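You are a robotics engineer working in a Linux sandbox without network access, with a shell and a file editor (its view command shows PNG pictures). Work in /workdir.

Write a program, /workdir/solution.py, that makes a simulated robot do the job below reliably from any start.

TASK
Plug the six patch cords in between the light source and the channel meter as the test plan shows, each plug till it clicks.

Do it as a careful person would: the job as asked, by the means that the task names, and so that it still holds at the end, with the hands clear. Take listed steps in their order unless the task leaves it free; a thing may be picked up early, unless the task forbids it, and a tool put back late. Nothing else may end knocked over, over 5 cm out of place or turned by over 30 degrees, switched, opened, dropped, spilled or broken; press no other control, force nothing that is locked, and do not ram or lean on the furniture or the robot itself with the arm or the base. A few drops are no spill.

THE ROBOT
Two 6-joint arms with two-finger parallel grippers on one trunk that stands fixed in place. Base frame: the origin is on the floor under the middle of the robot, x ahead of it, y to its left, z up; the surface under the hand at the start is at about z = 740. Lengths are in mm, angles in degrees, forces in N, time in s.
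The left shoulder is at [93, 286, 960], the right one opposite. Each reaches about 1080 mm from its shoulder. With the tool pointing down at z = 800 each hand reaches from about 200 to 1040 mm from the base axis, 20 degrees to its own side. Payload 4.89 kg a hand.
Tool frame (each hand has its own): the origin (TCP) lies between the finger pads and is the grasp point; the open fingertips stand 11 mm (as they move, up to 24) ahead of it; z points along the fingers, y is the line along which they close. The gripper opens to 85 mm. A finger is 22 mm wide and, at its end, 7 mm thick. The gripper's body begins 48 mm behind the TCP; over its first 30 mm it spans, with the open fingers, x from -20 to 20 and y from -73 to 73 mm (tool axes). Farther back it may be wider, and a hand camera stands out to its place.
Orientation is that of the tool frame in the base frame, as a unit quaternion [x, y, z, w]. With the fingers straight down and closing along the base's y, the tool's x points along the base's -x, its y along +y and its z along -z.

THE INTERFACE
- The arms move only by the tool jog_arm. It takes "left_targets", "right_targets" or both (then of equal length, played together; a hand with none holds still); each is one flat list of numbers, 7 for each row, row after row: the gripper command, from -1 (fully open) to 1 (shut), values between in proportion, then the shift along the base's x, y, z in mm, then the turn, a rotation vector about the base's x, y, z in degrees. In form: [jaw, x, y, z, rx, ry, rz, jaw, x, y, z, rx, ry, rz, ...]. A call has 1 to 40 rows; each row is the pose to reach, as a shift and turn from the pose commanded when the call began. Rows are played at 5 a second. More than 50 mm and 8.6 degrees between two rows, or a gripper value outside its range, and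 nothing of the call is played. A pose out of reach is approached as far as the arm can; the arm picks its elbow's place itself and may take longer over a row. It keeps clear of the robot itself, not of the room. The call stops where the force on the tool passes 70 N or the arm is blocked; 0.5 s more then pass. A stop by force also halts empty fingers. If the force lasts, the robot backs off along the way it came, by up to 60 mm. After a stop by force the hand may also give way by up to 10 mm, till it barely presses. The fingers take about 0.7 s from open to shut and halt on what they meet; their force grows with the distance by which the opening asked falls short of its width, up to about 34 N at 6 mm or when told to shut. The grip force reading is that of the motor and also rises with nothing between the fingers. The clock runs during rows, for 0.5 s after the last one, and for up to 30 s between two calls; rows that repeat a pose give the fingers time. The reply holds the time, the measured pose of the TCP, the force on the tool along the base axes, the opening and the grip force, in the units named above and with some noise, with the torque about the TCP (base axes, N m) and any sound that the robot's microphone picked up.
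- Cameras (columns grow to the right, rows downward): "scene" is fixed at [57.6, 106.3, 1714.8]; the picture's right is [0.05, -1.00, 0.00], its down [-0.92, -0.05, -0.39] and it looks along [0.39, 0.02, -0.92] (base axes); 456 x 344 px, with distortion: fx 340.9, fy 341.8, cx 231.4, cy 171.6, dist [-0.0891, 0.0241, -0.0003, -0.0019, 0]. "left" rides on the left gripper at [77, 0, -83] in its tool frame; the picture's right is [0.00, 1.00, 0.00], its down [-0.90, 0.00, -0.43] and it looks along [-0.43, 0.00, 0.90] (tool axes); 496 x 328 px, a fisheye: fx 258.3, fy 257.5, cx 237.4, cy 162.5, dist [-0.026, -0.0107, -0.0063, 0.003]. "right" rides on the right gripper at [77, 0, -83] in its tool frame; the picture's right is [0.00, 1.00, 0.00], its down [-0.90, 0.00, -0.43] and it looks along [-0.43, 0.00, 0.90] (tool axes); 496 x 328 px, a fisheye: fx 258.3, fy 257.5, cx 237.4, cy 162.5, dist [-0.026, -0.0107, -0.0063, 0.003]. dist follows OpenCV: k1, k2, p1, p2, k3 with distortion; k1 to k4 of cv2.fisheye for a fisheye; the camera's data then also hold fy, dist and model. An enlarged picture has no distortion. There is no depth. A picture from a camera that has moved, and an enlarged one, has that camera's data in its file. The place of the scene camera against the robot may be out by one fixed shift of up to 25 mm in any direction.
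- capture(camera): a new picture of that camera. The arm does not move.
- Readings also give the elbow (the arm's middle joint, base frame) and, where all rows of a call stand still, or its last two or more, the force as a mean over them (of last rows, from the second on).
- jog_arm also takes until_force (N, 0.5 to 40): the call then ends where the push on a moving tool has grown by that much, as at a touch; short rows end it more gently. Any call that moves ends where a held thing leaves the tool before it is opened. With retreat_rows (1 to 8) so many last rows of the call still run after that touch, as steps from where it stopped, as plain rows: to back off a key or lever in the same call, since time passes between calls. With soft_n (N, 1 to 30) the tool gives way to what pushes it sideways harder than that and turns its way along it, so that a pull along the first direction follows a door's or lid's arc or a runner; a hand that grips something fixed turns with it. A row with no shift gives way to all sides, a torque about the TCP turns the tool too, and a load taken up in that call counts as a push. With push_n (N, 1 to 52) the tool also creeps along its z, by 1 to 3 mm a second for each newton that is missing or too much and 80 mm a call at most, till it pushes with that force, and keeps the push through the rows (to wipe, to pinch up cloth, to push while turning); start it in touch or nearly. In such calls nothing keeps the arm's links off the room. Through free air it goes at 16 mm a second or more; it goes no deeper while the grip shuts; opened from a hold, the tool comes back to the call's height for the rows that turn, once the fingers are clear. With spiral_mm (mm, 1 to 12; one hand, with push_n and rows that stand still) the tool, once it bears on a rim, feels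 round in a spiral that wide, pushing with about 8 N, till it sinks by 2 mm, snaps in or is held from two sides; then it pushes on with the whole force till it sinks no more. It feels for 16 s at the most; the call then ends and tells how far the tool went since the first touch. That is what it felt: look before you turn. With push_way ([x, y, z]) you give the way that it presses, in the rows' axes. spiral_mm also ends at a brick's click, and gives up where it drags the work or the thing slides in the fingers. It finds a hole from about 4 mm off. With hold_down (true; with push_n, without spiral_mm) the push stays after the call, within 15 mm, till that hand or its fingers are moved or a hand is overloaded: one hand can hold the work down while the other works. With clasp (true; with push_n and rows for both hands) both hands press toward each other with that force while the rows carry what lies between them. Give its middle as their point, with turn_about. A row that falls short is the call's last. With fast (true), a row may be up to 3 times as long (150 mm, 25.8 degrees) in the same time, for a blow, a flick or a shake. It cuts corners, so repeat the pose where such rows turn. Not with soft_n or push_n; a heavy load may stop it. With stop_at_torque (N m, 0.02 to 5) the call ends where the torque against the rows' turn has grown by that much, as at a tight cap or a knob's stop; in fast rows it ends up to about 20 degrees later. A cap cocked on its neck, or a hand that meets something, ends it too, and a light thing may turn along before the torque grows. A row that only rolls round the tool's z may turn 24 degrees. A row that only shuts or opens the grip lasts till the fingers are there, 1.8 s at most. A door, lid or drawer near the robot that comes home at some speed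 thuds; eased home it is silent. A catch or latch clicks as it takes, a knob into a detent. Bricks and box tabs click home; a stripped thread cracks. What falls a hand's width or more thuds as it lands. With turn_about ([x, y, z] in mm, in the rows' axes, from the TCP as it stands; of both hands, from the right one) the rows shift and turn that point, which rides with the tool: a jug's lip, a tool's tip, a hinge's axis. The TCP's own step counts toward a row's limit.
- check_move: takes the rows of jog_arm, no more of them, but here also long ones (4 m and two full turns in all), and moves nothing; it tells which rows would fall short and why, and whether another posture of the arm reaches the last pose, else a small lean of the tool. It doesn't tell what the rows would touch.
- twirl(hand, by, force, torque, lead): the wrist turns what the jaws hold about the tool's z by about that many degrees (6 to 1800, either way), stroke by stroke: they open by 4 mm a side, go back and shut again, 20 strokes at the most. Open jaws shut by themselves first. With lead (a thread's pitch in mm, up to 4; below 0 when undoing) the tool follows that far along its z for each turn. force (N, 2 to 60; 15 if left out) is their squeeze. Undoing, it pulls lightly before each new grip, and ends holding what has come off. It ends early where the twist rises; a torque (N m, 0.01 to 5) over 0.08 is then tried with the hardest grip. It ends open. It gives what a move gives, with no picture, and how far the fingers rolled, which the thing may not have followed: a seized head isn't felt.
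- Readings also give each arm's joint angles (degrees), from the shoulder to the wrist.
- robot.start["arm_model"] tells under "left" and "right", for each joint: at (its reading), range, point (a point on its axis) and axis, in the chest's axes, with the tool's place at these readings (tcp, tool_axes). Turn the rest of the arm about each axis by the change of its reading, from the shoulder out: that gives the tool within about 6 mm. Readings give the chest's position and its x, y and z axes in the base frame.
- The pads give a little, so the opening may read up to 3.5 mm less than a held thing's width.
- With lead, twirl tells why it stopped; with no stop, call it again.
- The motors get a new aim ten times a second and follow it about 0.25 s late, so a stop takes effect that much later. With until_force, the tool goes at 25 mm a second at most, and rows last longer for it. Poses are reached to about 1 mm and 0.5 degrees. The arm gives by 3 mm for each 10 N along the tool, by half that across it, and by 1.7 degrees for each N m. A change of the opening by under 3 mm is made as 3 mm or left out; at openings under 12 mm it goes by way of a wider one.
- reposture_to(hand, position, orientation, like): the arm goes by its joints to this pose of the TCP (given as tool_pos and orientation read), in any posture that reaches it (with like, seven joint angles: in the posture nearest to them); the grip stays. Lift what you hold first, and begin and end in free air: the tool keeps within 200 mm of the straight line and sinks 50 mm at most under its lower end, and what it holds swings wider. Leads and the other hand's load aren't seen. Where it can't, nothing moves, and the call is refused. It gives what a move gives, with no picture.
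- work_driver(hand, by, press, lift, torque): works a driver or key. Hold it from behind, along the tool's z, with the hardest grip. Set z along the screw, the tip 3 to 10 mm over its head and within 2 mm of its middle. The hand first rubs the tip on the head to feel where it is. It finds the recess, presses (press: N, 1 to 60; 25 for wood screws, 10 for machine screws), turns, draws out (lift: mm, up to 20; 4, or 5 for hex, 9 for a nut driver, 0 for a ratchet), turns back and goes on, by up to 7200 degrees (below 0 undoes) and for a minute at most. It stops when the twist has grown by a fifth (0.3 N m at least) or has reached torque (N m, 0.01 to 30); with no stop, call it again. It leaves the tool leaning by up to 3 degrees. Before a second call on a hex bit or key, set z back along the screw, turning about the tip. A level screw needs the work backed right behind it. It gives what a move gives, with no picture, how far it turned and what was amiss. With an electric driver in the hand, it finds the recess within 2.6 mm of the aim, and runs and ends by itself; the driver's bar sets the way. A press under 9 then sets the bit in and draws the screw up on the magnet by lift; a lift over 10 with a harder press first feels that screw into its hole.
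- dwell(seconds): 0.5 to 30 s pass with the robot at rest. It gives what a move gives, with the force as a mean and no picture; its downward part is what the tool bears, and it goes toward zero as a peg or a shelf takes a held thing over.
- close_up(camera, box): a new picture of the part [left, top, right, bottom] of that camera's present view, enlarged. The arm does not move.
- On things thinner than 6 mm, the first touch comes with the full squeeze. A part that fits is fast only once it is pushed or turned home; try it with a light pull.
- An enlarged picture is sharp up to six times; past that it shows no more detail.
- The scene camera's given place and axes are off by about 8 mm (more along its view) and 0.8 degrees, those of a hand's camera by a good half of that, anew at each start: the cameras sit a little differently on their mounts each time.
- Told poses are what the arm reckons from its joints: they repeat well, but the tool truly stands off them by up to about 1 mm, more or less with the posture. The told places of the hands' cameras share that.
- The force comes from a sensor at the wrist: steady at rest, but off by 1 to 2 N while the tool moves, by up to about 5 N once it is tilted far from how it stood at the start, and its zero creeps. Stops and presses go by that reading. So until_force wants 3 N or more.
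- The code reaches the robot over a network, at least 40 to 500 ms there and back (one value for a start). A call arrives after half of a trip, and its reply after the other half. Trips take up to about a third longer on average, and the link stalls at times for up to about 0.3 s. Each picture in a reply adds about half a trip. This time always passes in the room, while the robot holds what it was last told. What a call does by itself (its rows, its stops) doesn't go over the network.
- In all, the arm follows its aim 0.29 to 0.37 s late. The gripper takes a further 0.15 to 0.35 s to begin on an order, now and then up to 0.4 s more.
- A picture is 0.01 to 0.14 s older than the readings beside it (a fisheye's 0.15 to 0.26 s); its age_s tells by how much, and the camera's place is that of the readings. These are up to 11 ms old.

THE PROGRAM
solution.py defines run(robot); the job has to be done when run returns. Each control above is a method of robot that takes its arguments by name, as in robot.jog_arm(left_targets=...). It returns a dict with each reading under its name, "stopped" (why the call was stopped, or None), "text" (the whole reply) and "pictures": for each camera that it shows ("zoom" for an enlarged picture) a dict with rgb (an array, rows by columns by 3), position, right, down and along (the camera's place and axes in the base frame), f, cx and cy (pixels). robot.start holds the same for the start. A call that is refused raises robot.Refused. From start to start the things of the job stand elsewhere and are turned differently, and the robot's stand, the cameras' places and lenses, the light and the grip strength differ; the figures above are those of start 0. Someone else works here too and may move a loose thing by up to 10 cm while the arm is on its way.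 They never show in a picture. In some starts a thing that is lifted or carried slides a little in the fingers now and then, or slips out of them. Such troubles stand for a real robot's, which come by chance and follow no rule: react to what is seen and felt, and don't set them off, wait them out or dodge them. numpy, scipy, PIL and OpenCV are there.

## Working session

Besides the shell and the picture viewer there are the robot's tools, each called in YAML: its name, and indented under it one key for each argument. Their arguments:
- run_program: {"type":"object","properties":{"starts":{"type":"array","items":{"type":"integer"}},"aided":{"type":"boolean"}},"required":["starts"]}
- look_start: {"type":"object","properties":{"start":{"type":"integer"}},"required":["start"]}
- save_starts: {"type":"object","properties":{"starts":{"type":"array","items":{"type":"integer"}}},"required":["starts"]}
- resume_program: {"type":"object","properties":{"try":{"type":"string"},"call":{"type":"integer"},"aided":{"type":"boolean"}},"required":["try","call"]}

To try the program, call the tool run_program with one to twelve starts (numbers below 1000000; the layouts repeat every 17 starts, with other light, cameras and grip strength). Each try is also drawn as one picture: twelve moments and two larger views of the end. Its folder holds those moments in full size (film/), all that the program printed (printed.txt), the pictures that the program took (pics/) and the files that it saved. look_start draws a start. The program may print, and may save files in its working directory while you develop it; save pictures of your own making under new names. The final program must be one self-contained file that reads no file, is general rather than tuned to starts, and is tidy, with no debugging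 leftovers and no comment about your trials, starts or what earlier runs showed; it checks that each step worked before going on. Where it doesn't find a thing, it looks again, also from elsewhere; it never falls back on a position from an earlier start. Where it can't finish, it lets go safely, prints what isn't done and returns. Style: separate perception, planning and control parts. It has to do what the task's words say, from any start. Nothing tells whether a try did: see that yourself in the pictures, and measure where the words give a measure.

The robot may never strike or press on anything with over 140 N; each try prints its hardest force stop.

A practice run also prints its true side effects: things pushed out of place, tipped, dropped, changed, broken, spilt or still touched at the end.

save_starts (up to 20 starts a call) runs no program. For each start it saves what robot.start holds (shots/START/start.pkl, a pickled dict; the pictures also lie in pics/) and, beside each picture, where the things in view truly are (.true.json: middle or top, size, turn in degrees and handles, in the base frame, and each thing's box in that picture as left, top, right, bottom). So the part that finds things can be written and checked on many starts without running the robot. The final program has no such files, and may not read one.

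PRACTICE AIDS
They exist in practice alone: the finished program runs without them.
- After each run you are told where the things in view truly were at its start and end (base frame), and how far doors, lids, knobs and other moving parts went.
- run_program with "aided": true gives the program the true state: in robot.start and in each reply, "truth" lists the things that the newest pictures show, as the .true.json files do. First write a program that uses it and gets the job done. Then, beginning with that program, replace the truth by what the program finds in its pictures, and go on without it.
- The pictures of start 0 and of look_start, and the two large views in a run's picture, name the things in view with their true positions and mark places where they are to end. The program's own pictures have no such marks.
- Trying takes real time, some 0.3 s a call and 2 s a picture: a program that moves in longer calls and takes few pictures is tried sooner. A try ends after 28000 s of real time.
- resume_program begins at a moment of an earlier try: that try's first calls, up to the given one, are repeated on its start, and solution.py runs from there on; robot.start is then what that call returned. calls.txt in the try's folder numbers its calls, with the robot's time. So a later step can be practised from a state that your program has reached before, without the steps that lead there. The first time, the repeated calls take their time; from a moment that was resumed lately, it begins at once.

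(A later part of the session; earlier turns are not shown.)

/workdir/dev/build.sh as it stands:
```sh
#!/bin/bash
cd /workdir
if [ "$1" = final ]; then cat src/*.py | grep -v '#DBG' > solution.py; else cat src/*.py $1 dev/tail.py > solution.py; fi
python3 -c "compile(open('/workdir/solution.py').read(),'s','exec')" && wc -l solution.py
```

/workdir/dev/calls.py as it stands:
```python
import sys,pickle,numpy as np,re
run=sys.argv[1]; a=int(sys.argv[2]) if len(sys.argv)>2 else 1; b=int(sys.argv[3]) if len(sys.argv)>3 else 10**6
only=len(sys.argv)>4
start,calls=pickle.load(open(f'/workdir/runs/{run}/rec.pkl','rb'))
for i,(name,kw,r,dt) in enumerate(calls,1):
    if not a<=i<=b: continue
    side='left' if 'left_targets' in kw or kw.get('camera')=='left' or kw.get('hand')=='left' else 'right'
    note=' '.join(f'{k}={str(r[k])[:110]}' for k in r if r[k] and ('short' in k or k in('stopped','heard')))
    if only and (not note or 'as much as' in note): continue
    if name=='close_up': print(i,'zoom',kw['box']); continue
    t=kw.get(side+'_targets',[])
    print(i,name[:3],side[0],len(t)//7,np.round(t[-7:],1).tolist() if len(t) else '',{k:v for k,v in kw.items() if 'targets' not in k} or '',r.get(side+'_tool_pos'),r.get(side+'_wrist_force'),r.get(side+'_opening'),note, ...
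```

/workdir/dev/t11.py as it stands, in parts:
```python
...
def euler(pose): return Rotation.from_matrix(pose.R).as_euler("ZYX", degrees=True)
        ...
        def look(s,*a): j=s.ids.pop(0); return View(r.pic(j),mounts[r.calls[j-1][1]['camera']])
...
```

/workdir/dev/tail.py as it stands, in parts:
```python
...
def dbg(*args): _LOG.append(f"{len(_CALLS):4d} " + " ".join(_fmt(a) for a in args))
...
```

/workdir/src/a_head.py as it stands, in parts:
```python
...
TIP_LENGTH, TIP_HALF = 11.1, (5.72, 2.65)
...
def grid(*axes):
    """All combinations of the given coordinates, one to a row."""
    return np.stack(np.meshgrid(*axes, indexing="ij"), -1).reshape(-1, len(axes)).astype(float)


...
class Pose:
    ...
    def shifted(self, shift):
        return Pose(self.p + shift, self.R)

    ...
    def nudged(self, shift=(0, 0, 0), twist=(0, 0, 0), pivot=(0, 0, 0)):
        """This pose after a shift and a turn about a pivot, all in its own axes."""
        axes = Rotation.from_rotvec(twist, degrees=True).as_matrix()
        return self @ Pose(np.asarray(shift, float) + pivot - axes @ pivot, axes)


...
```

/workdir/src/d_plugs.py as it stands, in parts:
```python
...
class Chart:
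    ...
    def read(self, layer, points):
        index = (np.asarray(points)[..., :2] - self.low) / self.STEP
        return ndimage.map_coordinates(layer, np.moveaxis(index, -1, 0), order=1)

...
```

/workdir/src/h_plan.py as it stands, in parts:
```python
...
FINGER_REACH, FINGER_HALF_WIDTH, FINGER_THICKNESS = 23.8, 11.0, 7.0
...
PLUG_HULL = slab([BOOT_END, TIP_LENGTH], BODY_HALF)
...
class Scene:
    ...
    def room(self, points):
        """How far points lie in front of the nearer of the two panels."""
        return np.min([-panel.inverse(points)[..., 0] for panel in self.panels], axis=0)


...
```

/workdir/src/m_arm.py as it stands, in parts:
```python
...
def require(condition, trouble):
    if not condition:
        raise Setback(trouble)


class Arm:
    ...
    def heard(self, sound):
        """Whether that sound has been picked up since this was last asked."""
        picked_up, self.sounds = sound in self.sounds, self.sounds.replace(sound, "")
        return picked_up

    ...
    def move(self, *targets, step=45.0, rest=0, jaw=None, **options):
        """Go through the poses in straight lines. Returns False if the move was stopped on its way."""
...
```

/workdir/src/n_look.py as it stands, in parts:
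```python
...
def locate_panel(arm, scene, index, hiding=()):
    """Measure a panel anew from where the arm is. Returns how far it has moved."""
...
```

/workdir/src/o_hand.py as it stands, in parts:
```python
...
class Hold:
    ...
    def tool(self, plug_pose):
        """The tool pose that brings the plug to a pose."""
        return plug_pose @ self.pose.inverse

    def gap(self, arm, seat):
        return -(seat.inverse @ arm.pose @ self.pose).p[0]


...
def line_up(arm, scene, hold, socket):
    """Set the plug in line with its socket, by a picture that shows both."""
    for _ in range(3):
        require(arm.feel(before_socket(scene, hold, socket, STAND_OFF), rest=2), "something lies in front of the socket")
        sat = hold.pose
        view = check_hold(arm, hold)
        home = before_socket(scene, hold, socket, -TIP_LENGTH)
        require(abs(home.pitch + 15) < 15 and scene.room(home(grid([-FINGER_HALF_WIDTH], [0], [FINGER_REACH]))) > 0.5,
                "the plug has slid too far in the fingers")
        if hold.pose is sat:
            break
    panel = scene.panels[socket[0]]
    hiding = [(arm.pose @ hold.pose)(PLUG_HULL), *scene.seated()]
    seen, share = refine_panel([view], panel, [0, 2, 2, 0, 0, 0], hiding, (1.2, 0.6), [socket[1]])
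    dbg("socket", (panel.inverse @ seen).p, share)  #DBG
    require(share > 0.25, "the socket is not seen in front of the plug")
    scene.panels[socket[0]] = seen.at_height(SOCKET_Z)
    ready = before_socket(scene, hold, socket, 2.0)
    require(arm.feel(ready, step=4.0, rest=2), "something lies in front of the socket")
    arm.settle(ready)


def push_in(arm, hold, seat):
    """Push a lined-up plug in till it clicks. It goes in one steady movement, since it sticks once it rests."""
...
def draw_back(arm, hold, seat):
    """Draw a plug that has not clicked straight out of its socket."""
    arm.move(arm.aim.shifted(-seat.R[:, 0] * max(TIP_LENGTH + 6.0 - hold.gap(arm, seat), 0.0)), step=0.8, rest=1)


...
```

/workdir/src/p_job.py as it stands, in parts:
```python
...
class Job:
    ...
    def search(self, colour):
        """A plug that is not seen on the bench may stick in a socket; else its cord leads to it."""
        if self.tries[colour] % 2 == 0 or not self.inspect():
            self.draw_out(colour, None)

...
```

View /workdir/v/a.png

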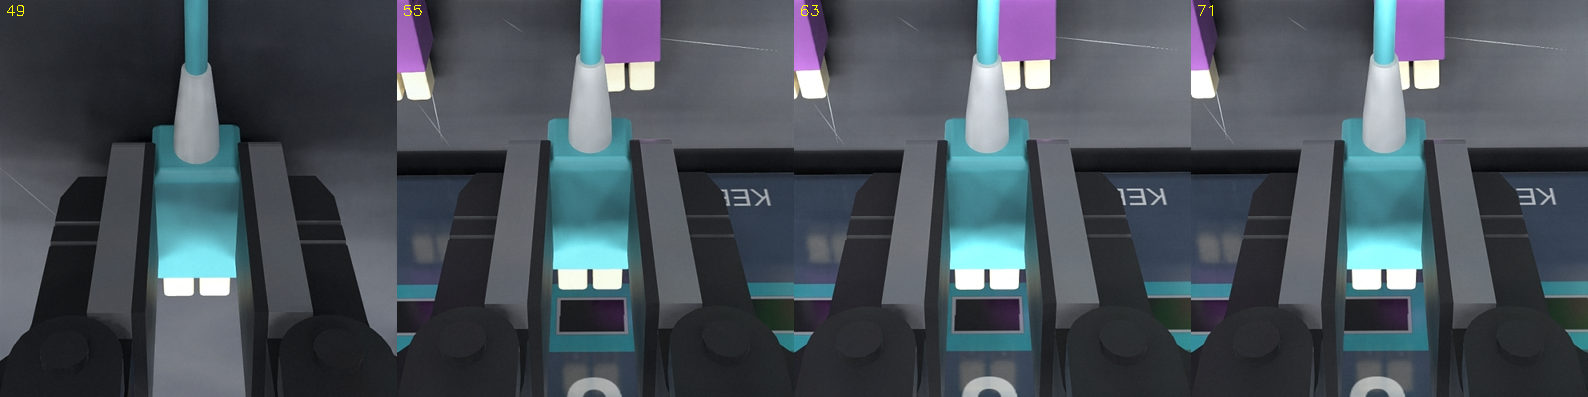

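```bash
cd /workdir && python3 - <<'E'
import re
p='src/o_hand.py'; s=open(p).read()
s=s.replace('''        require(abs(home.pitch + 15) < 15 and scene.room(home(grid([-FINGER_HALF_WIDTH], [0], [FINGER_REACH]))) > 0.5,
                "the plug has slid too far in the fingers")''','''        fingertips = (scene.seat(socket).inverse @ home)([-FINGER_HALF_WIDTH, 0, FINGER_REACH])
        require(abs(home.pitch + 15) < 15 and fingertips[0] < -0.5, "the plug has slid too far in the fingers")''')
open(p,'w').write(s)
E
cat > dev/x2.py <<'E'

MOST_ROUNDS = 5
class Done(Exception): pass
def insert(arm, scene, hold, socket):
    line_up(arm, scene, hold, socket)
    seat = scene.seat(socket)
    if push_in(arm, hold, seat):
        return
    draw_back(arm, hold, seat)
    def state(idle):
        rel = seat.inverse @ arm.pose @ hold.pose
        return rel.p, euler(rel), (arm.force - idle) @ seat.R, "SNAP" if arm.heard("snap") else ""
    T = [dict(), dict(step=2.0), dict(tw=(0,0,1.5)), dict(tw=(0,0,-1.5)), dict(tw=(2,0,0)), dict(tw=(-2,0,0)), dict(tw=(0,2.5,0)), dict(tw=(0,-2.5,0)),
         dict(), dict(sh=(0,.8,0)), dict(sh=(0,-.8,0)), dict(sh=(0,0,.8)), dict(sh=(0,0,-.8)), dict(sh=(0,0,1.6)),
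         dict(wig=((0,0,0),(0,0,1))), dict(wig=((0,0,0),(0,1.5,0))), dict(wig=((0,0,0),(1.5,0,0))), dict(wig=((0,.7,0),(0,0,0))), dict(wig=((0,0,.7),(0,0,0))),
         dict(opt=dict(soft_n=1)), dict(step=5.0), dict(hard=1)]
    for t in T:
        line_up(arm, scene, hold, socket); seat = scene.seat(socket); idle = arm.force
        base = arm.aim @ hold.pose
        def at(x, sh=(0,0,0), tw=(0,0,0)): return hold.tool(base.nudged(np.array([x,0,0])+sh, tw, [TIP_LENGTH-4,0,0]))
        g = hold.gap(arm, seat); tw = np.array(t.get('tw',(0,0,0)),float); sh = np.array(t.get('sh',(0,0,0)),float)
        if 'tw' in t: arm.move(at(0, tw=tw), rest=2)
        if 'wig' in t:
            a, b = map(np.array, t['wig'])
            xs = np.arange(g-8, g+1.01, 0.5)
            path = [at(x) for x in np.arange(0.7, g-8, 0.7)] + [at(x, a*s, b*s) for x, s in zip(xs, itertools.cycle([1,1,-1,-1]))] + [at(g+1)]
            arm.move(*path, rest=2)
        else:
            arm.move(at(g-8, tw=tw), at(g-5, sh, tw), at(g+1, sh, tw), step=t.get('step',0.5), rest=2, **t.get('opt',{}))
        dbg("trial", t, *state(idle))
        if 'hard' in t:
            for k in range(9):
                arm.move(arm.aim.shifted(seat.R[:,0]*1.0), rest=2); s = state(idle); dbg("  hard", *s)
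                if s[-1]: break
            arm.look(seat(grid([-52, 10], [-30, 30], [-5, 5])))
            locate_panel(arm, scene, socket[0], [(arm.pose @ hold.pose)(PLUG_HULL)])
            raise Done
        arm.move(at(0, tw=tw), step=0.8, rest=1)
        arm.move(at(-3), rest=1)
E
dev/build.sh dev/x2.py
```

```text
1765 solution.py
```

run_program:
  starts: [14,12,11,2]
  aided: true

```text
start 14: the program ran to its end; ended at 529 s after 254 calls; force stops 0; side effects: ft teal cord b is still touched; picture: runs/014_start14/film.png
truly, at the start (base frame, mm): orange patch cord middle [362.0, 250.0, 744.0]; orange plug middle [472.0, 334.0, 745.0], turned -69.0 degrees; orange plug middle [487.0, 292.0, 745.0], turned -81.0 degrees; blue patch cord middle [374.0, 245.0, 742.0]; blue plug middle [510.0, 235.0, 745.0], turned -102.0 degrees; blue plug middle [500.0, 189.0, 745.0], turned -103.0 degrees; teal patch cord middle [271.0, 157.0, 742.0]; teal plug middle [404.0, 192.0, 745.0], turned -85.0 degrees; teal plug middle [408.0, 144.0, 745.0], turned -85.0 degrees; green patch cord middle [313.0, 28.0, 742.0]; green plug middle [449.0, 52.0, 745.0], turned -90.0 degrees; green plug middle [449.0, 4.0, 745.0], turned -90.0 degrees; purple patch cord middle [343.0, -76.0, 742.0]; purple plug middle [478.0, -50.0, 745.0], turned -89.0 degrees; purple plug middle [479.0, -98.0, 745.0], turned -89.0 degrees; yellow patch cord middle [258.0, -106.0, 743.0]
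truly, at the end (base frame, mm): orange patch cord middle [361.0, 251.0, 744.0]; orange plug middle [472.0, 334.0, 745.0], turned -69.0 degrees; orange plug middle [487.0, 292.0, 745.0], turned -81.0 degrees; blue patch cord middle [374.0, 245.0, 742.0]; blue plug middle [510.0, 235.0, 745.0], turned -102.0 degrees; blue plug middle [500.0, 189.0, 745.0], turned -103.0 degrees; teal patch cord middle [349.0, 37.0, 752.0]; teal plug middle [405.0, 192.0, 745.0], turned -75.0 degrees; teal plug middle [515.0, -57.0, 785.0], turned -91.0 degrees; green patch cord middle [313.0, 28.0, 742.0]; green plug middle [449.0, 52.0, 745.0], turned -90.0 degrees; green plug middle [449.0, 4.0, 745.0], turned -90.0 degrees; purple patch cord middle [343.0, -76.0, 742.0]; purple plug middle [478.0, -50.0, 745.0], turned -89.0 degrees; purple plug middle [479.0, -98.0, 745.0], turned -89.0 degrees; yellow patch cord middle [258.0, -106.0, 743.0]
^^^^^^^^^^^^^^^
  File "solution.py", line 1732, in insert
    raise Done
<run_path>.Done

real 958 s, in calls 951 s

start 12: the program ran to its end; ended at 740 s after 363 calls; force stops 0; side effects: none; picture: runs/014_start12/film.png
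truly, at the start (base frame, mm): orange patch cord middle [446.0, 254.0, 742.0]; orange plug middle [581.0, 282.0, 745.0], turned -88.0 degrees; orange plug middle [582.0, 234.0, 745.0], turned -88.0 degrees; blue patch cord middle [399.0, 92.0, 743.0]; blue plug middle [518.0, 165.0, 745.0], turned -68.0 degrees; blue plug middle [533.0, 120.0, 745.0], turned -71.0 degrees; teal patch cord middle [450.0, 53.0, 742.0]; teal plug middle [587.0, 71.0, 745.0], turned -92.0 degrees; teal plug middle [585.0, 23.0, 745.0], turned -93.0 degrees; green patch cord middle [386.0, -6.0, 743.0]; green plug middle [516.0, -11.0, 745.0], turned -97.0 degrees; green plug middle [516.0, -57.0, 745.0], turned -123.0 degrees; purple patch cord middle [424.0, -53.0, 743.0]; purple plug middle [542.0, -99.0, 745.0], turned -105.0 degrees; purple plug middle [534.0, -144.0, 745.0], turned -119.0 degrees; yellow patch cord middle [385.0, -224.0, 742.0]
truly, at the end (base frame, mm): orange patch cord middle [443.0, 202.0, 743.0]; orange plug middle [581.0, 282.0, 745.0], turned -86.0 degrees; orange plug middle [568.0, 164.0, 745.0], turned -82.0 degrees; blue patch cord middle [459.0, 72.0, 748.0]; blue plug middle [519.0, 166.0, 745.0], turned -71.0 degrees; blue plug middle [634.0, 50.0, 785.0], turned -90.0 degrees; teal patch cord middle [486.0, 140.0, 752.0]; teal plug middle [634.0, 230.0, 785.0], turned -90.0 degrees; teal plug middle [585.0, 22.0, 745.0], turned -93.0 degrees; green patch cord middle [483.0, 80.0, 752.0]; green plug middle [634.0, 86.0, 785.0], turned -90.0 degrees; green plug middle [536.0, -50.0, 745.0], turned -165.0 degrees; purple patch cord middle [481.0, 17.0, 753.0]; purple plug middle [634.0, 122.0, 785.0], turned -90.0 degrees; purple plug middle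 [534.0, -144.0, 745.0], turned -120.0 degrees; yellow patch cord middle [385.0, -224.0, 742.0]
Not done: the yellow cord is not in socket 2 from the left on the left instrument; it was not got to.
Not done: the orange cord is not in socket 3 from the left on the left instrument; something lies in front of the socket.
Not done: the yellow cord is not in socket 1 from the left on the right instrument; it was not got to.
Not done: the green cord is not in socket 2 from the left on the right instrument; it was not got to.
Not done: the aqua cord is not in socket 3 from the left on the right instrument; it was not got to.
Not done: the orange cord is not in socket 4 from the left on the right instrument; something lies in front of the socket.
Not done: the blue cord is not in socket 5 from the left on the right instrument; it was not got to.
Not done: the violet cord is not in socket 6 from the left on the right instrument; it was not got to.
real 1223 s, in calls 1203 s

start 11: the program ran to its end; ended at 1027 s after 482 calls; force stops 0; side effects: ft teal cord a is still touched; picture: runs/014_start11/film.png
truly, at the start (base frame, mm): orange patch cord middle [436.0, 207.0, 742.0]; orange plug middle [569.0, 171.0, 745.0], turned -115.0 degrees; orange plug middle [548.0, 127.0, 745.0], turned -115.0 degrees; blue patch cord middle [449.0, -31.0, 745.0]; blue plug middle [547.0, 65.0, 745.0], turned -58.0 degrees; blue plug middle [576.0, 26.0, 745.0], turned -55.0 degrees; teal patch cord middle [412.0, -37.0, 744.0]; teal plug middle [547.0, -22.0, 745.0], turned -101.0 degrees; teal plug middle [546.0, -73.0, 745.0], turned -84.0 degrees; green patch cord middle [456.0, -96.0, 743.0]; green plug middle [592.0, -115.0, 745.0], turned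 -106.0 degrees; green plug middle [579.0, -161.0, 745.0], turned -107.0 degrees; purple patch cord middle [406.0, -204.0, 742.0]; purple plug middle [543.0, -218.0, 745.0], turned -106.0 degrees; purple plug middle [530.0, -264.0, 745.0], turned -106.0 degrees; yellow patch cord middle [424.0, -337.0, 742.0]
truly, at the end (base frame, mm): orange patch cord middle [423.0, 114.0, 743.0]; orange plug middle [569.0, 170.0, 745.0], turned -107.0 degrees; orange plug middle [500.0, 84.0, 747.0], turned -86.0 degrees; blue patch cord middle [449.0, -15.0, 746.0]; blue plug middle [545.0, 78.0, 747.0], turned -89.0 degrees; blue plug middle [576.0, 26.0, 745.0], turned -54.0 degrees; teal patch cord middle [463.0, 18.0, 754.0]; teal plug middle [618.0, 137.0, 785.0], turned -88.0 degrees; teal plug middle [546.0, -74.0, 746.0], turned -82.0 degrees; green patch cord middle [462.0, -86.0, 743.0]; green plug middle [592.0, -115.0, 745.0], turned -105.0 degrees; green plug middle [579.0, -161.0, 745.0], turned -107.0 degrees; purple patch cord middle [406.0, -204.0, 742.0]; purple plug middle [543.0, -218.0, 745.0], turned -106.0 degrees; purple plug middle [530.0, -264.0, 745.0], turned -106.0 degrees; yellow patch cord middle [424.0, -337.0, 742.0]
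^^^^^^^^^^^^^^^
  File "solution.py", line 1732, in insert
    raise Done
<run_path>.Done

real 1964 s, in calls 1952 s

start 2: the program ran to its end; ended at 940 s after 446 calls; force stops 0; side effects: none; picture: runs/014_start2/film.png
truly, at the start (base frame, mm): orange patch cord middle [325.0, 288.0, 742.0]; orange plug middle [458.0, 252.0, 745.0], turned -115.0 degrees; orange plug middle [437.0, 208.0, 745.0], turned -115.0 degrees; blue patch cord middle [314.0, 55.0, 742.0]; blue plug middle [427.0, 136.0, 745.0], turned -64.0 degrees; blue plug middle [445.0, 92.0, 745.0], turned -71.0 degrees; teal patch cord middle [291.0, 2.0, 743.0]; teal plug middle [420.0, 32.0, 745.0], turned -77.0 degrees; teal plug middle [432.0, -11.0, 745.0], turned -88.0 degrees; green patch cord middle [285.0, -102.0, 742.0]; green plug middle [421.0, -62.0, 745.0], turned -82.0 degrees; green plug middle [418.0, -109.0, 745.0], turned -89.0 degrees; purple patch cord middle [267.0, -150.0, 742.0]; purple plug middle [401.0, -152.0, 745.0], turned -89.0 degrees; purple plug middle [398.0, -196.0, 745.0], turned -100.0 degrees; yellow patch cord middle [364.0, -270.0, 742.0]
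truly, at the end (base frame, mm): orange patch cord middle [325.0, 288.0, 742.0]; orange plug middle [458.0, 252.0, 745.0], turned -115.0 degrees; orange plug middle [437.0, 208.0, 745.0], turned -115.0 degrees; blue patch cord middle [352.0, 22.0, 751.0]; blue plug middle [427.0, 136.0, 745.0], turned -65.0 degrees; blue plug middle [512.0, 8.0, 785.0], turned -91.0 degrees; teal patch cord middle [376.0, -41.0, 751.0]; teal plug middle [437.0, 99.0, 745.0], turned -92.0 degrees; teal plug middle [534.0, -162.0, 785.0], turned -90.0 degrees; green patch cord middle [334.0, -57.0, 750.0]; green plug middle [440.0, -18.0, 747.0], turned -86.0 degrees; green plug middle [418.0, -110.0, 745.0], turned -83.0 degrees; purple patch cord middle [268.0, -142.0, 742.0]; purple plug middle [402.0, -148.0, 745.0], turned -106.0 degrees; purple plug middle [398.0, -196.0, 745.0], turned -100.0 degrees; yellow patch cord middle [364.0, -270.0, 742.0]
Not done: the aqua cord is not in socket 1 from the left on the left instrument; the socket is not seen in front of the plug.
Not done: the yellow cord is not in socket 2 from the left on the left instrument; it was not got to.
Not done: the orange cord is not in socket 3 from the left on the left instrument; it was not got to.
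Not done: the violet cord is not in socket 4 from the left on the left instrument; it was not got to.
Not done: the green cord is not in socket 5 from the left on the left instrument; something lies in front of the socket.
Not done: the yellow cord is not in socket 1 from the left on the right instrument; it was not got to.
Not done: the green cord is not in socket 2 from the left on the right instrument; something lies in front of the socket.
Not done: the orange cord is not in socket 4 from the left on the right instrument; it was not got to.
Not done: the blue cord is not in socket 5 from the left on the right instrument; it was not got to.
Not done: the violet cord is not in socket 6 from the left on the right instrument; it was not got to.
real 1874 s, in calls 1855 s
```

```bash
cd /workdir && cat > dev/t13.py <<'E'
import sys,re
def nums(s): return [float(x) for x in re.findall(r'-?\d+\.\d+',s)]
for run in sys.argv[1:]:
    print('##',run)
    for l in open(f'/workdir/runs/{run}/log.txt'):
        w=l.split()
        if len(w)<2: continue
        if w[1] in('trial','hard'):
            m=re.search(r'\{.*\}',l); tag=m.group(0).replace(' ','').replace("'",'') if m else 'hard'
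            n=nums(l[m.end():] if m else l)
            print(w[0],tag,f'gap{-n[0]:.1f} y{n[1]:.1f} z{n[2]:.1f} F{-n[6]:.0f},{n[7]:.0f},{n[8]:.0f}','SNAP' if 'SNAP' in l else '')
        elif w[1] in('=====','SETBACK'): print(l.strip())
        elif w[1]=='panel' and abs(nums(l)[0])>0.8: print(l.strip())
E
python3 dev/t13.py 014_start14 014_start12 014_start11 | paste -sd';' | sed 's/##/\n##/g'
```

```text
## 014_start14;38 ===== aqua (1, 2) try 1;67 {} gap3.6 y0.3 z-0.9 F11,-2,-1 ;75 {step:2.0} gap3.2 y-0.1 z-0.6 F13,-1,-0 ;84 {tw:(0,0,1.5)} gap3.4 y-0.3 z-0.5 F12,-2,1 ;93 {tw:(0,0,-1.5)} gap3.5 y0.2 z-0.7 F11,-3,2 ;104 {tw:(2,0,0)} gap3.6 y0.0 z-0.4 F11,-2,3 ;113 {tw:(-2,0,0)} gap7.2 y-0.1 z-0.4 F24,-1,3 ;124 {tw:(0,2.5,0)} gap4.3 y-0.2 z0.0 F15,-1,-1 ;133 {tw:(0,-2.5,0)} gap4.1 y0.1 z-0.9 F12,-1,2 ;141 {} gap3.7 y0.2 z-0.4 F13,-2,2 ;149 {sh:(0,0.8,0)} gap4.0 y0.1 z-0.4 F14,-6,4 ;159 {sh:(0,-0.8,0)} gap3.4 y0.1 z-0.1 F13,3,2 ;167 {sh:(0,0,0.8)} gap3.5 y0.6 z-0.2 F12,-1,-1 ;175 {sh:(0,0,-0.8)} gap3.2 y0.3 z-0.3 F13,-3,4 ;183 {sh:(0,0,1.6)} gap3.8 y0.2 z-0.2 F12,-0,-0 ;191 {wig:((0,0,0),(0,0,1))} gap3.4 y0.4 z-0.4 F14,-2,1 ;199 {wig:((0,0,0),(0,1.5,0))} gap3.3 y-0.2 z0.0 F13,-0,2 ;207 {wig:((0,0,0),(1.5,0,0))} gap3.4 y0.1 z-0.2 F12,-1,1 ;215 {wig:((0,0.7,0),(0,0,0))} gap3.4 y0.7 z-0.2 F14,1,2 ;223 {wig:((0,0,0.7),(0,0,0))} gap3.4 y0.3 z-0.4 F15,-6,2 ;231 {opt:{soft_n:1}} gap7.3 y-0.2 z-0.4 F1,0,-0 ;239 {step:5.0} gap3.5 y0.3 z-0.2 F11,-1,2 ;247 {hard:1} gap3.6 y0.3 z-0.0 F13,-2,2 ;248 hard gap3.6 y0.3 z-0.1 F15,-3,4 ;249 hard gap2.4 y0.1 z-0.0 F14,-2,2 ;250 hard gap2.4 y0.1 z-0.1 F18,-2,5 ;251 hard gap2.4 y0.2 z-0.1 F20,-3,5 ;252 hard gap-1.8 y0.2 z-0.2 F15,-2,4 SNAP;
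## 014_start12;38 ===== orange (0, 2) try 1;68 {} gap2.5 y-0.2 z0.1 F14,0,3 ;76 {step:2.0} gap4.0 y-0.2 z0.2 F14,0,3 ;87 {tw:(0,0,1.5)} gap3.2 y-0.3 z0.1 F16,-0,3 ;96 {tw:(0,0,-1.5)} gap4.2 y0.3 z0.2 F15,-2,2 ;105 {tw:(2,0,0)} gap3.8 y-0.1 z-0.4 F15,3,4 ;116 {tw:(-2,0,0)} gap7.8 y0.1 z-0.3 F28,2,6 ;125 {tw:(0,2.5,0)} gap3.9 y0.0 z0.2 F16,-0,3 ;134 {tw:(0,-2.5,0)} gap3.8 y-0.2 z-0.4 F13,2,3 ;142 {} gap3.9 y-0.0 z0.0 F13,1,3 ;150 {sh:(0,0.8,0)} gap4.5 y0.2 z-0.2 F14,-2,4 ;158 {sh:(0,-0.8,0)} gap4.3 y-0.3 z-0.2 F16,3,6 ;166 {sh:(0,0,0.8)} gap4.1 y0.1 z-0.2 F13,2,1 ;174 {sh:(0,0,-0.8)} gap3.7 y0.1 z-0.1 F14,2,3 ;181 {sh:(0,0,1.6)} gap3.9 y-0.4 z0.1 F13,2,1 ;189 {wig:((0,0,0),(0,0,1))} gap4.0 y-0.1 z-0.2 F14,0,3 ;197 {wig:((0,0,0),(0,1.5,0))} gap3.7 y-0.1 z-0.2 F13,1,2 ;205 {wig:((0,0,0),(1.5,0,0))} gap3.9 y-0.1 z-0.3 F13,1,3 ;213 {wig:((0,0.7,0),(0,0,0))} gap3.5 y0.1 z0.2 F13,2,4 ;221 {wig:((0,0,0.7),(0,0,0))} gap4.3 y0.3 z-0.1 F15,-1,3 ;229 {opt:{soft_n:1}} gap7.9 y-0.1 z-0.3 F1,0,-0 ;236 {step:5.0} gap3.5 y-0.0 z-0.3 F14,1,4 ;239 SETBACK something lies in front of the socket;252 ===== aqua (0, 0) try 1;281 ===== blue (0, 5) try 1;310 ===== green (0, 4) try 1;339 ===== violet (0, 3) try 1;
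## 014_start11;38 ===== orange (0, 2) try 1;70 {} gap3.3 y-0.0 z-0.4 F14,1,3 ;78 {step:2.0} gap2.8 y-0.4 z-0.6 F11,-0,2 ;87 {tw:(0,0,1.5)} gap3.1 y-0.5 z-0.7 F11,-0,-1 ;96 {tw:(0,0,-1.5)} gap2.9 y0.1 z-0.6 F10,-1,2 ;105 {tw:(2,0,0)} gap3.7 y-0.3 z-0.5 F15,2,3 ;114 {tw:(-2,0,0)} gap7.3 y-0.2 z-0.4 F22,-0,2 ;123 {tw:(0,2.5,0)} gap4.3 y-0.1 z-0.3 F11,-1,2 ;132 {tw:(0,-2.5,0)} gap3.0 y-0.2 z-1.0 F12,2,-1 ;139 {} gap3.5 y-0.1 z-0.5 F13,-0,2 ;147 {sh:(0,0.8,0)} gap3.8 y0.1 z-0.4 F13,-1,1 ;155 {sh:(0,-0.8,0)} gap2.6 y-0.1 z-0.6 F12,2,1 ;163 {sh:(0,0,0.8)} gap2.9 y-0.1 z-0.3 F11,1,-1 ;171 {sh:(0,0,-0.8)} gap2.9 y-0.1 z-0.5 F14,2,2 ;179 {sh:(0,0,1.6)} gap2.6 y-0.1 z-0.4 F11,1,-2 ;187 {wig:((0,0,0),(0,0,1))} gap2.8 y0.1 z-0.2 F14,1,2 ;197 {wig:((0,0,0),(0,1.5,0))} gap2.4 y-0.1 z-0.3 F13,-1,2 ;205 {wig:((0,0,0),(1.5,0,0))} gap2.9 y-0.2 z-0.5 F12,-0,1 ;213 {wig:((0,0.7,0),(0,0,0))} gap2.4 y-0.2 z-0.4 F10,1,1 ;221 {wig:((0,0,0.7),(0,0,0))} gap2.9 y-0.2 z-0.3 F13,2,2 ;231 {opt:{soft_n:1}} gap7.3 y0.0 z-0.7 F1,-1,-2 ;239 {step:5.0} gap2.9 y0.1 z-0.5 F10,0,2 ;242 SETBACK something lies in front of the socket;255 ===== aqua (0, 0) try 1;289 {} gap3.7 y-0.4 z-0.5 F14,0,3 ;297 {step:2.0} gap3.5 y-0.3 z-0.6 F14,2,3 ;306 {tw:(0,0,1.5)} gap3.9 y-0.1 z-0.6 F14,2,2 ;315 {tw:(0,0,-1.5)} gap3.3 y0.1 z-0.7 F14,0,2 ;326 {tw:(2,0,0)} gap3.1 y-0.0 z-0.6 F13,2,1 ;337 {tw:(-2,0,0)} gap3.4 y-0.2 z-0.5 F16,2,2 ;346 {tw:(0,2.5,0)} gap4.5 y-0.2 z-0.2 F14,2,3 ;359 {tw:(0,-2.5,0)} gap3.2 y-0.1 z-0.9 F15,1,1 ;369 {} gap4.0 y-0.3 z0.0 F15,2,2 ;378 {sh:(0,0.8,0)} gap3.9 y0.0 z-0.6 F14,-1,2 ;386 {sh:(0,-0.8,0)} gap3.5 y-0.0 z-0.7 F16,4,2 ;394 {sh:(0,0,0.8)} gap3.3 y-0.1 z-0.7 F14,1,-1 ;402 {sh:(0,0,-0.8)} gap3.8 y0.1 z-0.6 F15,1,6 ;410 {sh:(0,0,1.6)} gap4.0 y0.5 z-0.6 F13,0,-2 ;418 {wig:((0,0,0),(0,0,1))} gap3.4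 y-0.1 z-0.6 F14,1,2 ;428 {wig:((0,0,0),(0,1.5,0))} gap3.2 y-0.2 z-0.3 F14,1,2 ;436 {wig:((0,0,0),(1.5,0,0))} gap3.6 y-0.6 z-0.1 F13,-0,1 ;444 {wig:((0,0.7,0),(0,0,0))} gap3.4 y0.0 z-0.3 F14,2,2 ;452 {wig:((0,0,0.7),(0,0,0))} gap3.6 y-0.2 z-0.9 F12,0,-0 ;460 {opt:{soft_n:1}} gap7.5 y-0.4 z-0.8 F0,-0,-0 ;468 {step:5.0} gap3.5 y0.0 z-0.5 F12,-1,-0 ;476 {hard:1} gap3.5 y-0.1 z-0.4 F12,0,-0 ;477 hard gap2.9 y-0.2 z-0.7 F14,-0,-0 ;478 hard gap2.9 y-0.2 z-0.6 F16,0,0 ;479 hard gap2.7 y-0.2 z-0.7 F18,-1,0 ;480 hard gap-1.6 y-0.1 z-0.6 F14,-0,-1 SNAP
```

```bash
cd /workdir && grep -hE "trial \{'tw': \(-?2, 0, 0" runs/014_*/log.txt | cut -c1-140; python3 dev/t13.py 014_start2 | paste -sd';' | cut -c1-2500; grep -B6 "SETBACK" runs/014_start12/log.txt | cut -c1-150;  python3 dev/calls.py 014_start12 236 240
```

```text
 105 trial {'tw': (2, 0, 0)} [-3.67 -0.32 -0.52] [-0.13 0.84 1.98] [-15.06 2.40 2.94] 
 114 trial {'tw': (-2, 0, 0)} [-7.32 -0.25 -0.44] [-0.11 1.34 -1.95] [-21.63 -0.42 2.14] 
 326 trial {'tw': (2, 0, 0)} [-3.07 -0.02 -0.55] [0.15 0.63 2.10] [-12.60 1.98 0.89] 
 337 trial {'tw': (-2, 0, 0)} [-3.40 -0.18 -0.51] [0.14 0.83 -1.70] [-15.86 1.71 1.94] 
 105 trial {'tw': (2, 0, 0)} [-3.82 -0.07 -0.36] [0.18 0.74 2.17] [-15.40 2.57 3.89] 
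 116 trial {'tw': (-2, 0, 0)} [-7.81 0.05 -0.27] [-0.60 1.48 -1.90] [-27.95 2.00 5.69] 
 104 trial {'tw': (2, 0, 0)} [-3.59 0.01 -0.39] [-0.01 0.61 1.93] [-11.12 -1.63 2.51] 
 113 trial {'tw': (-2, 0, 0)} [-7.19 -0.09 -0.42] [-0.00 0.78 -2.01] [-24.10 -0.99 3.42] 
 206 trial {'tw': (2, 0, 0)} [-8.15 0.03 -0.22] [-0.29 1.37 1.98] [-25.99 0.09 5.15] 
 215 trial {'tw': (-2, 0, 0)} [-8.11 -0.18 -0.22] [-0.19 1.18 -2.20] [-25.87 3.12 5.18] 
 303 trial {'tw': (2, 0, 0)} [-3.60 -0.29 -0.46] [-0.05 0.33 2.40] [-13.17 2.28 2.22] 
 312 trial {'tw': (-2, 0, 0)} [-7.74 -0.52 -0.24] [-0.15 1.31 -1.65] [-22.56 0.72 4.41] 
## 014_start2;38 ===== aqua (1, 2) try 1;65 ===== blue (0, 5) try 1;78 panel 0 [-1.07 -0.53 0.00] 0.40 0.99;94 ===== aqua (0, 0) try 1;108 panel 0 [0.84 0.86 0.00] -0.39 0.99;122 {} gap4.0 y1.4 z0.0 F14,5,3 ;129 {step:2.0} gap7.2 y0.0 z0.3 F26,3,7 ;133 SETBACK the socket is not seen in front of the plug;146 ===== green (0, 4) try 1;159 panel 0 [2.40 2.59 0.00] -0.74 0.98;171 {} gap4.0 y0.9 z0.1 F16,5,3 ;179 {step:2.0} gap3.3 y1.1 z-0.1 F15,1,3 ;188 {tw:(0,0,1.5)} gap3.9 y0.9 z-0.3 F15,5,3 ;197 {tw:(0,0,-1.5)} gap8.3 y0.1 z-0.4 F26,1,5 ;206 {tw:(2,0,0)} gap8.2 y0.0 z-0.2 F26,0,5 ;215 {tw:(-2,0,0)} gap8.1 y-0.2 z-0.2 F26,3,5 ;224 {tw:(0,2.5,0)} gap7.5 y-1.1 z0.5 F25,1,5 ;228 SETBACK the socket is not seen in front of the plug;241 ===== green (0, 4) try 2;254 panel 0 [1.77 3.61 0.00] 0.90 0.99;266 {} gap4.3 y-0.7 z-0.2 F15,-1,2 ;276 {step:2.0} gap3.8 y-0.2 z-0.5 F13,-1,2 ;285 {tw:(0,0,1.5)} gap3.6 y-0.1 z-0.3 F14,-2,3 ;294 {tw:(0,0,-1.5)} gap3.3 y-0.2 z-0.5 F14,-1,2 ;303 {tw:(2,0,0)} gap3.6 y-0.3 z-0.5 F13,2,2 ;312 {tw:(-2,0,0)} gap7.7 y-0.5 z-0.2 F23,1,4 ;321 {tw:(0,2.5,0)} gap4.2 y-0.5 z0.0 F14,-0,2 ;330 {tw:(0,-2.5,0)} gap3.6 y-0.2 z-0.6 F13,-2,2 ;338 {} gap4.2 y-0.3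 z-0.3 F12,-1,2 ;346 {sh:(0,0.8,0)} gap3.5 y-0.5 z-0.2 F13,-1,4 ;354 {sh:(0,-0.8,0)} gap4.0 y-0.9 z-0.1 F13,2,2 ;362 {sh:(0,0,0.8)} gap3.6 y-0.5 z-0.1 F13,-1,0 ;370 {sh:(0,0,-0.8)} gap3.1 y-0.7 z-0.2 F14,0,4 ;378 {sh:(0,0,1.6)} gap4.0 y-0.6 z-0.2 F13,-1,-1 ;386 {wig:((0,0,0),(0,0,1))} gap3.3 y-0.8 z-0.1 F12,1,3 ;396 {wig:((0,0,0),(0,1.5,0))} gap3.1 y-0.7 z-0.5 F14,-2,1 ;404 {wig:((0,0,0),(1.5,0,0))} gap3.4 y-0.6 z-0.8 F13,-0,1 ;411 {wig:((0,0.7,0),(0,0,0))} gap3.1 y-0.8 z-0.4 F13,-0,2 ;419 {wig:((0,0,0.7),(0,0,0))} gap3.3 y-0.5 z-0.5 F14,-1,2 ;427 {opt:{soft_n:1}} gap8.1 y-0.5 z-0.4 F1,-0,0 ;435 {step:5.0} gap3.2 y-0.3 z-0.5 F14,0,1 ;438 SETBACK something lies in front of the socket
 225 inhand [-0.34 0.09 0.22] [-0.00 0.54 -0.00] 0.85 slide [0.10 0.04 0.11]
 225 socket [0.00 0.00 0.11] 0.62
 229 trial {'opt': {'soft_n': 1}} [-7.87 -0.06 -0.27] [-0.08 -0.70 0.36] [-1.24 0.16 -0.23] 
 233 inhand [-0.07 -0.20 0.11] [0.00 0.48 -0.00] 0.85 slide [0.23 0.04 0.03]
 233 socket [-0.00 -0.24 0.32] 0.72
 236 trial {'step': 5.0} [-3.55 -0.02 -0.34] [0.47 0.57 0.06] [-14.05 1.49 3.51] 
 239 SETBACK something lies in front of the socket
236 jog l 7 [1.0, 14.1, 0.0, -0.2, -0.0, 0.0, 0.0]  [624.5, 157.5, 806.6] [-13.7, 2.3, 3.3] 13.5  4s
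237 jog l 5 [1.0, 1.4, -0.1, 2.3, -0.4, 0.1, -0.4]  [624.7, 157.7, 806.9] [-14.5, 1.9, -0.7] 13.5  2s
238 jog l 2 [1.0, -3.0, -0.0, 0.0, 0.0, 0.0, 0.0]  [624.7, 157.8, 806.8] [-8.7, 1.4, -2.0] 13.5  1s
239 jog l 5 [1.0, -18.2, 0.4, -2.2, 0.4, -0.7, -0.1] {'until_force': 7.0} [623.7, 157.8, 806.6] [-0.5, 0.0, -0.9] 13.5 stopped=stopped in row 2 (left hand): the force on the tool changed by as much as was asked; the commanded pose now li 2s
240 jog l 19 [1.0, -55.8, 0.0, 0.0, 0.0, 0.0, 0.0] {'until_force': 17.0} [568.3, 157.5, 808.4] [1.0, 0.1, 0.6] 13.5  10s
```

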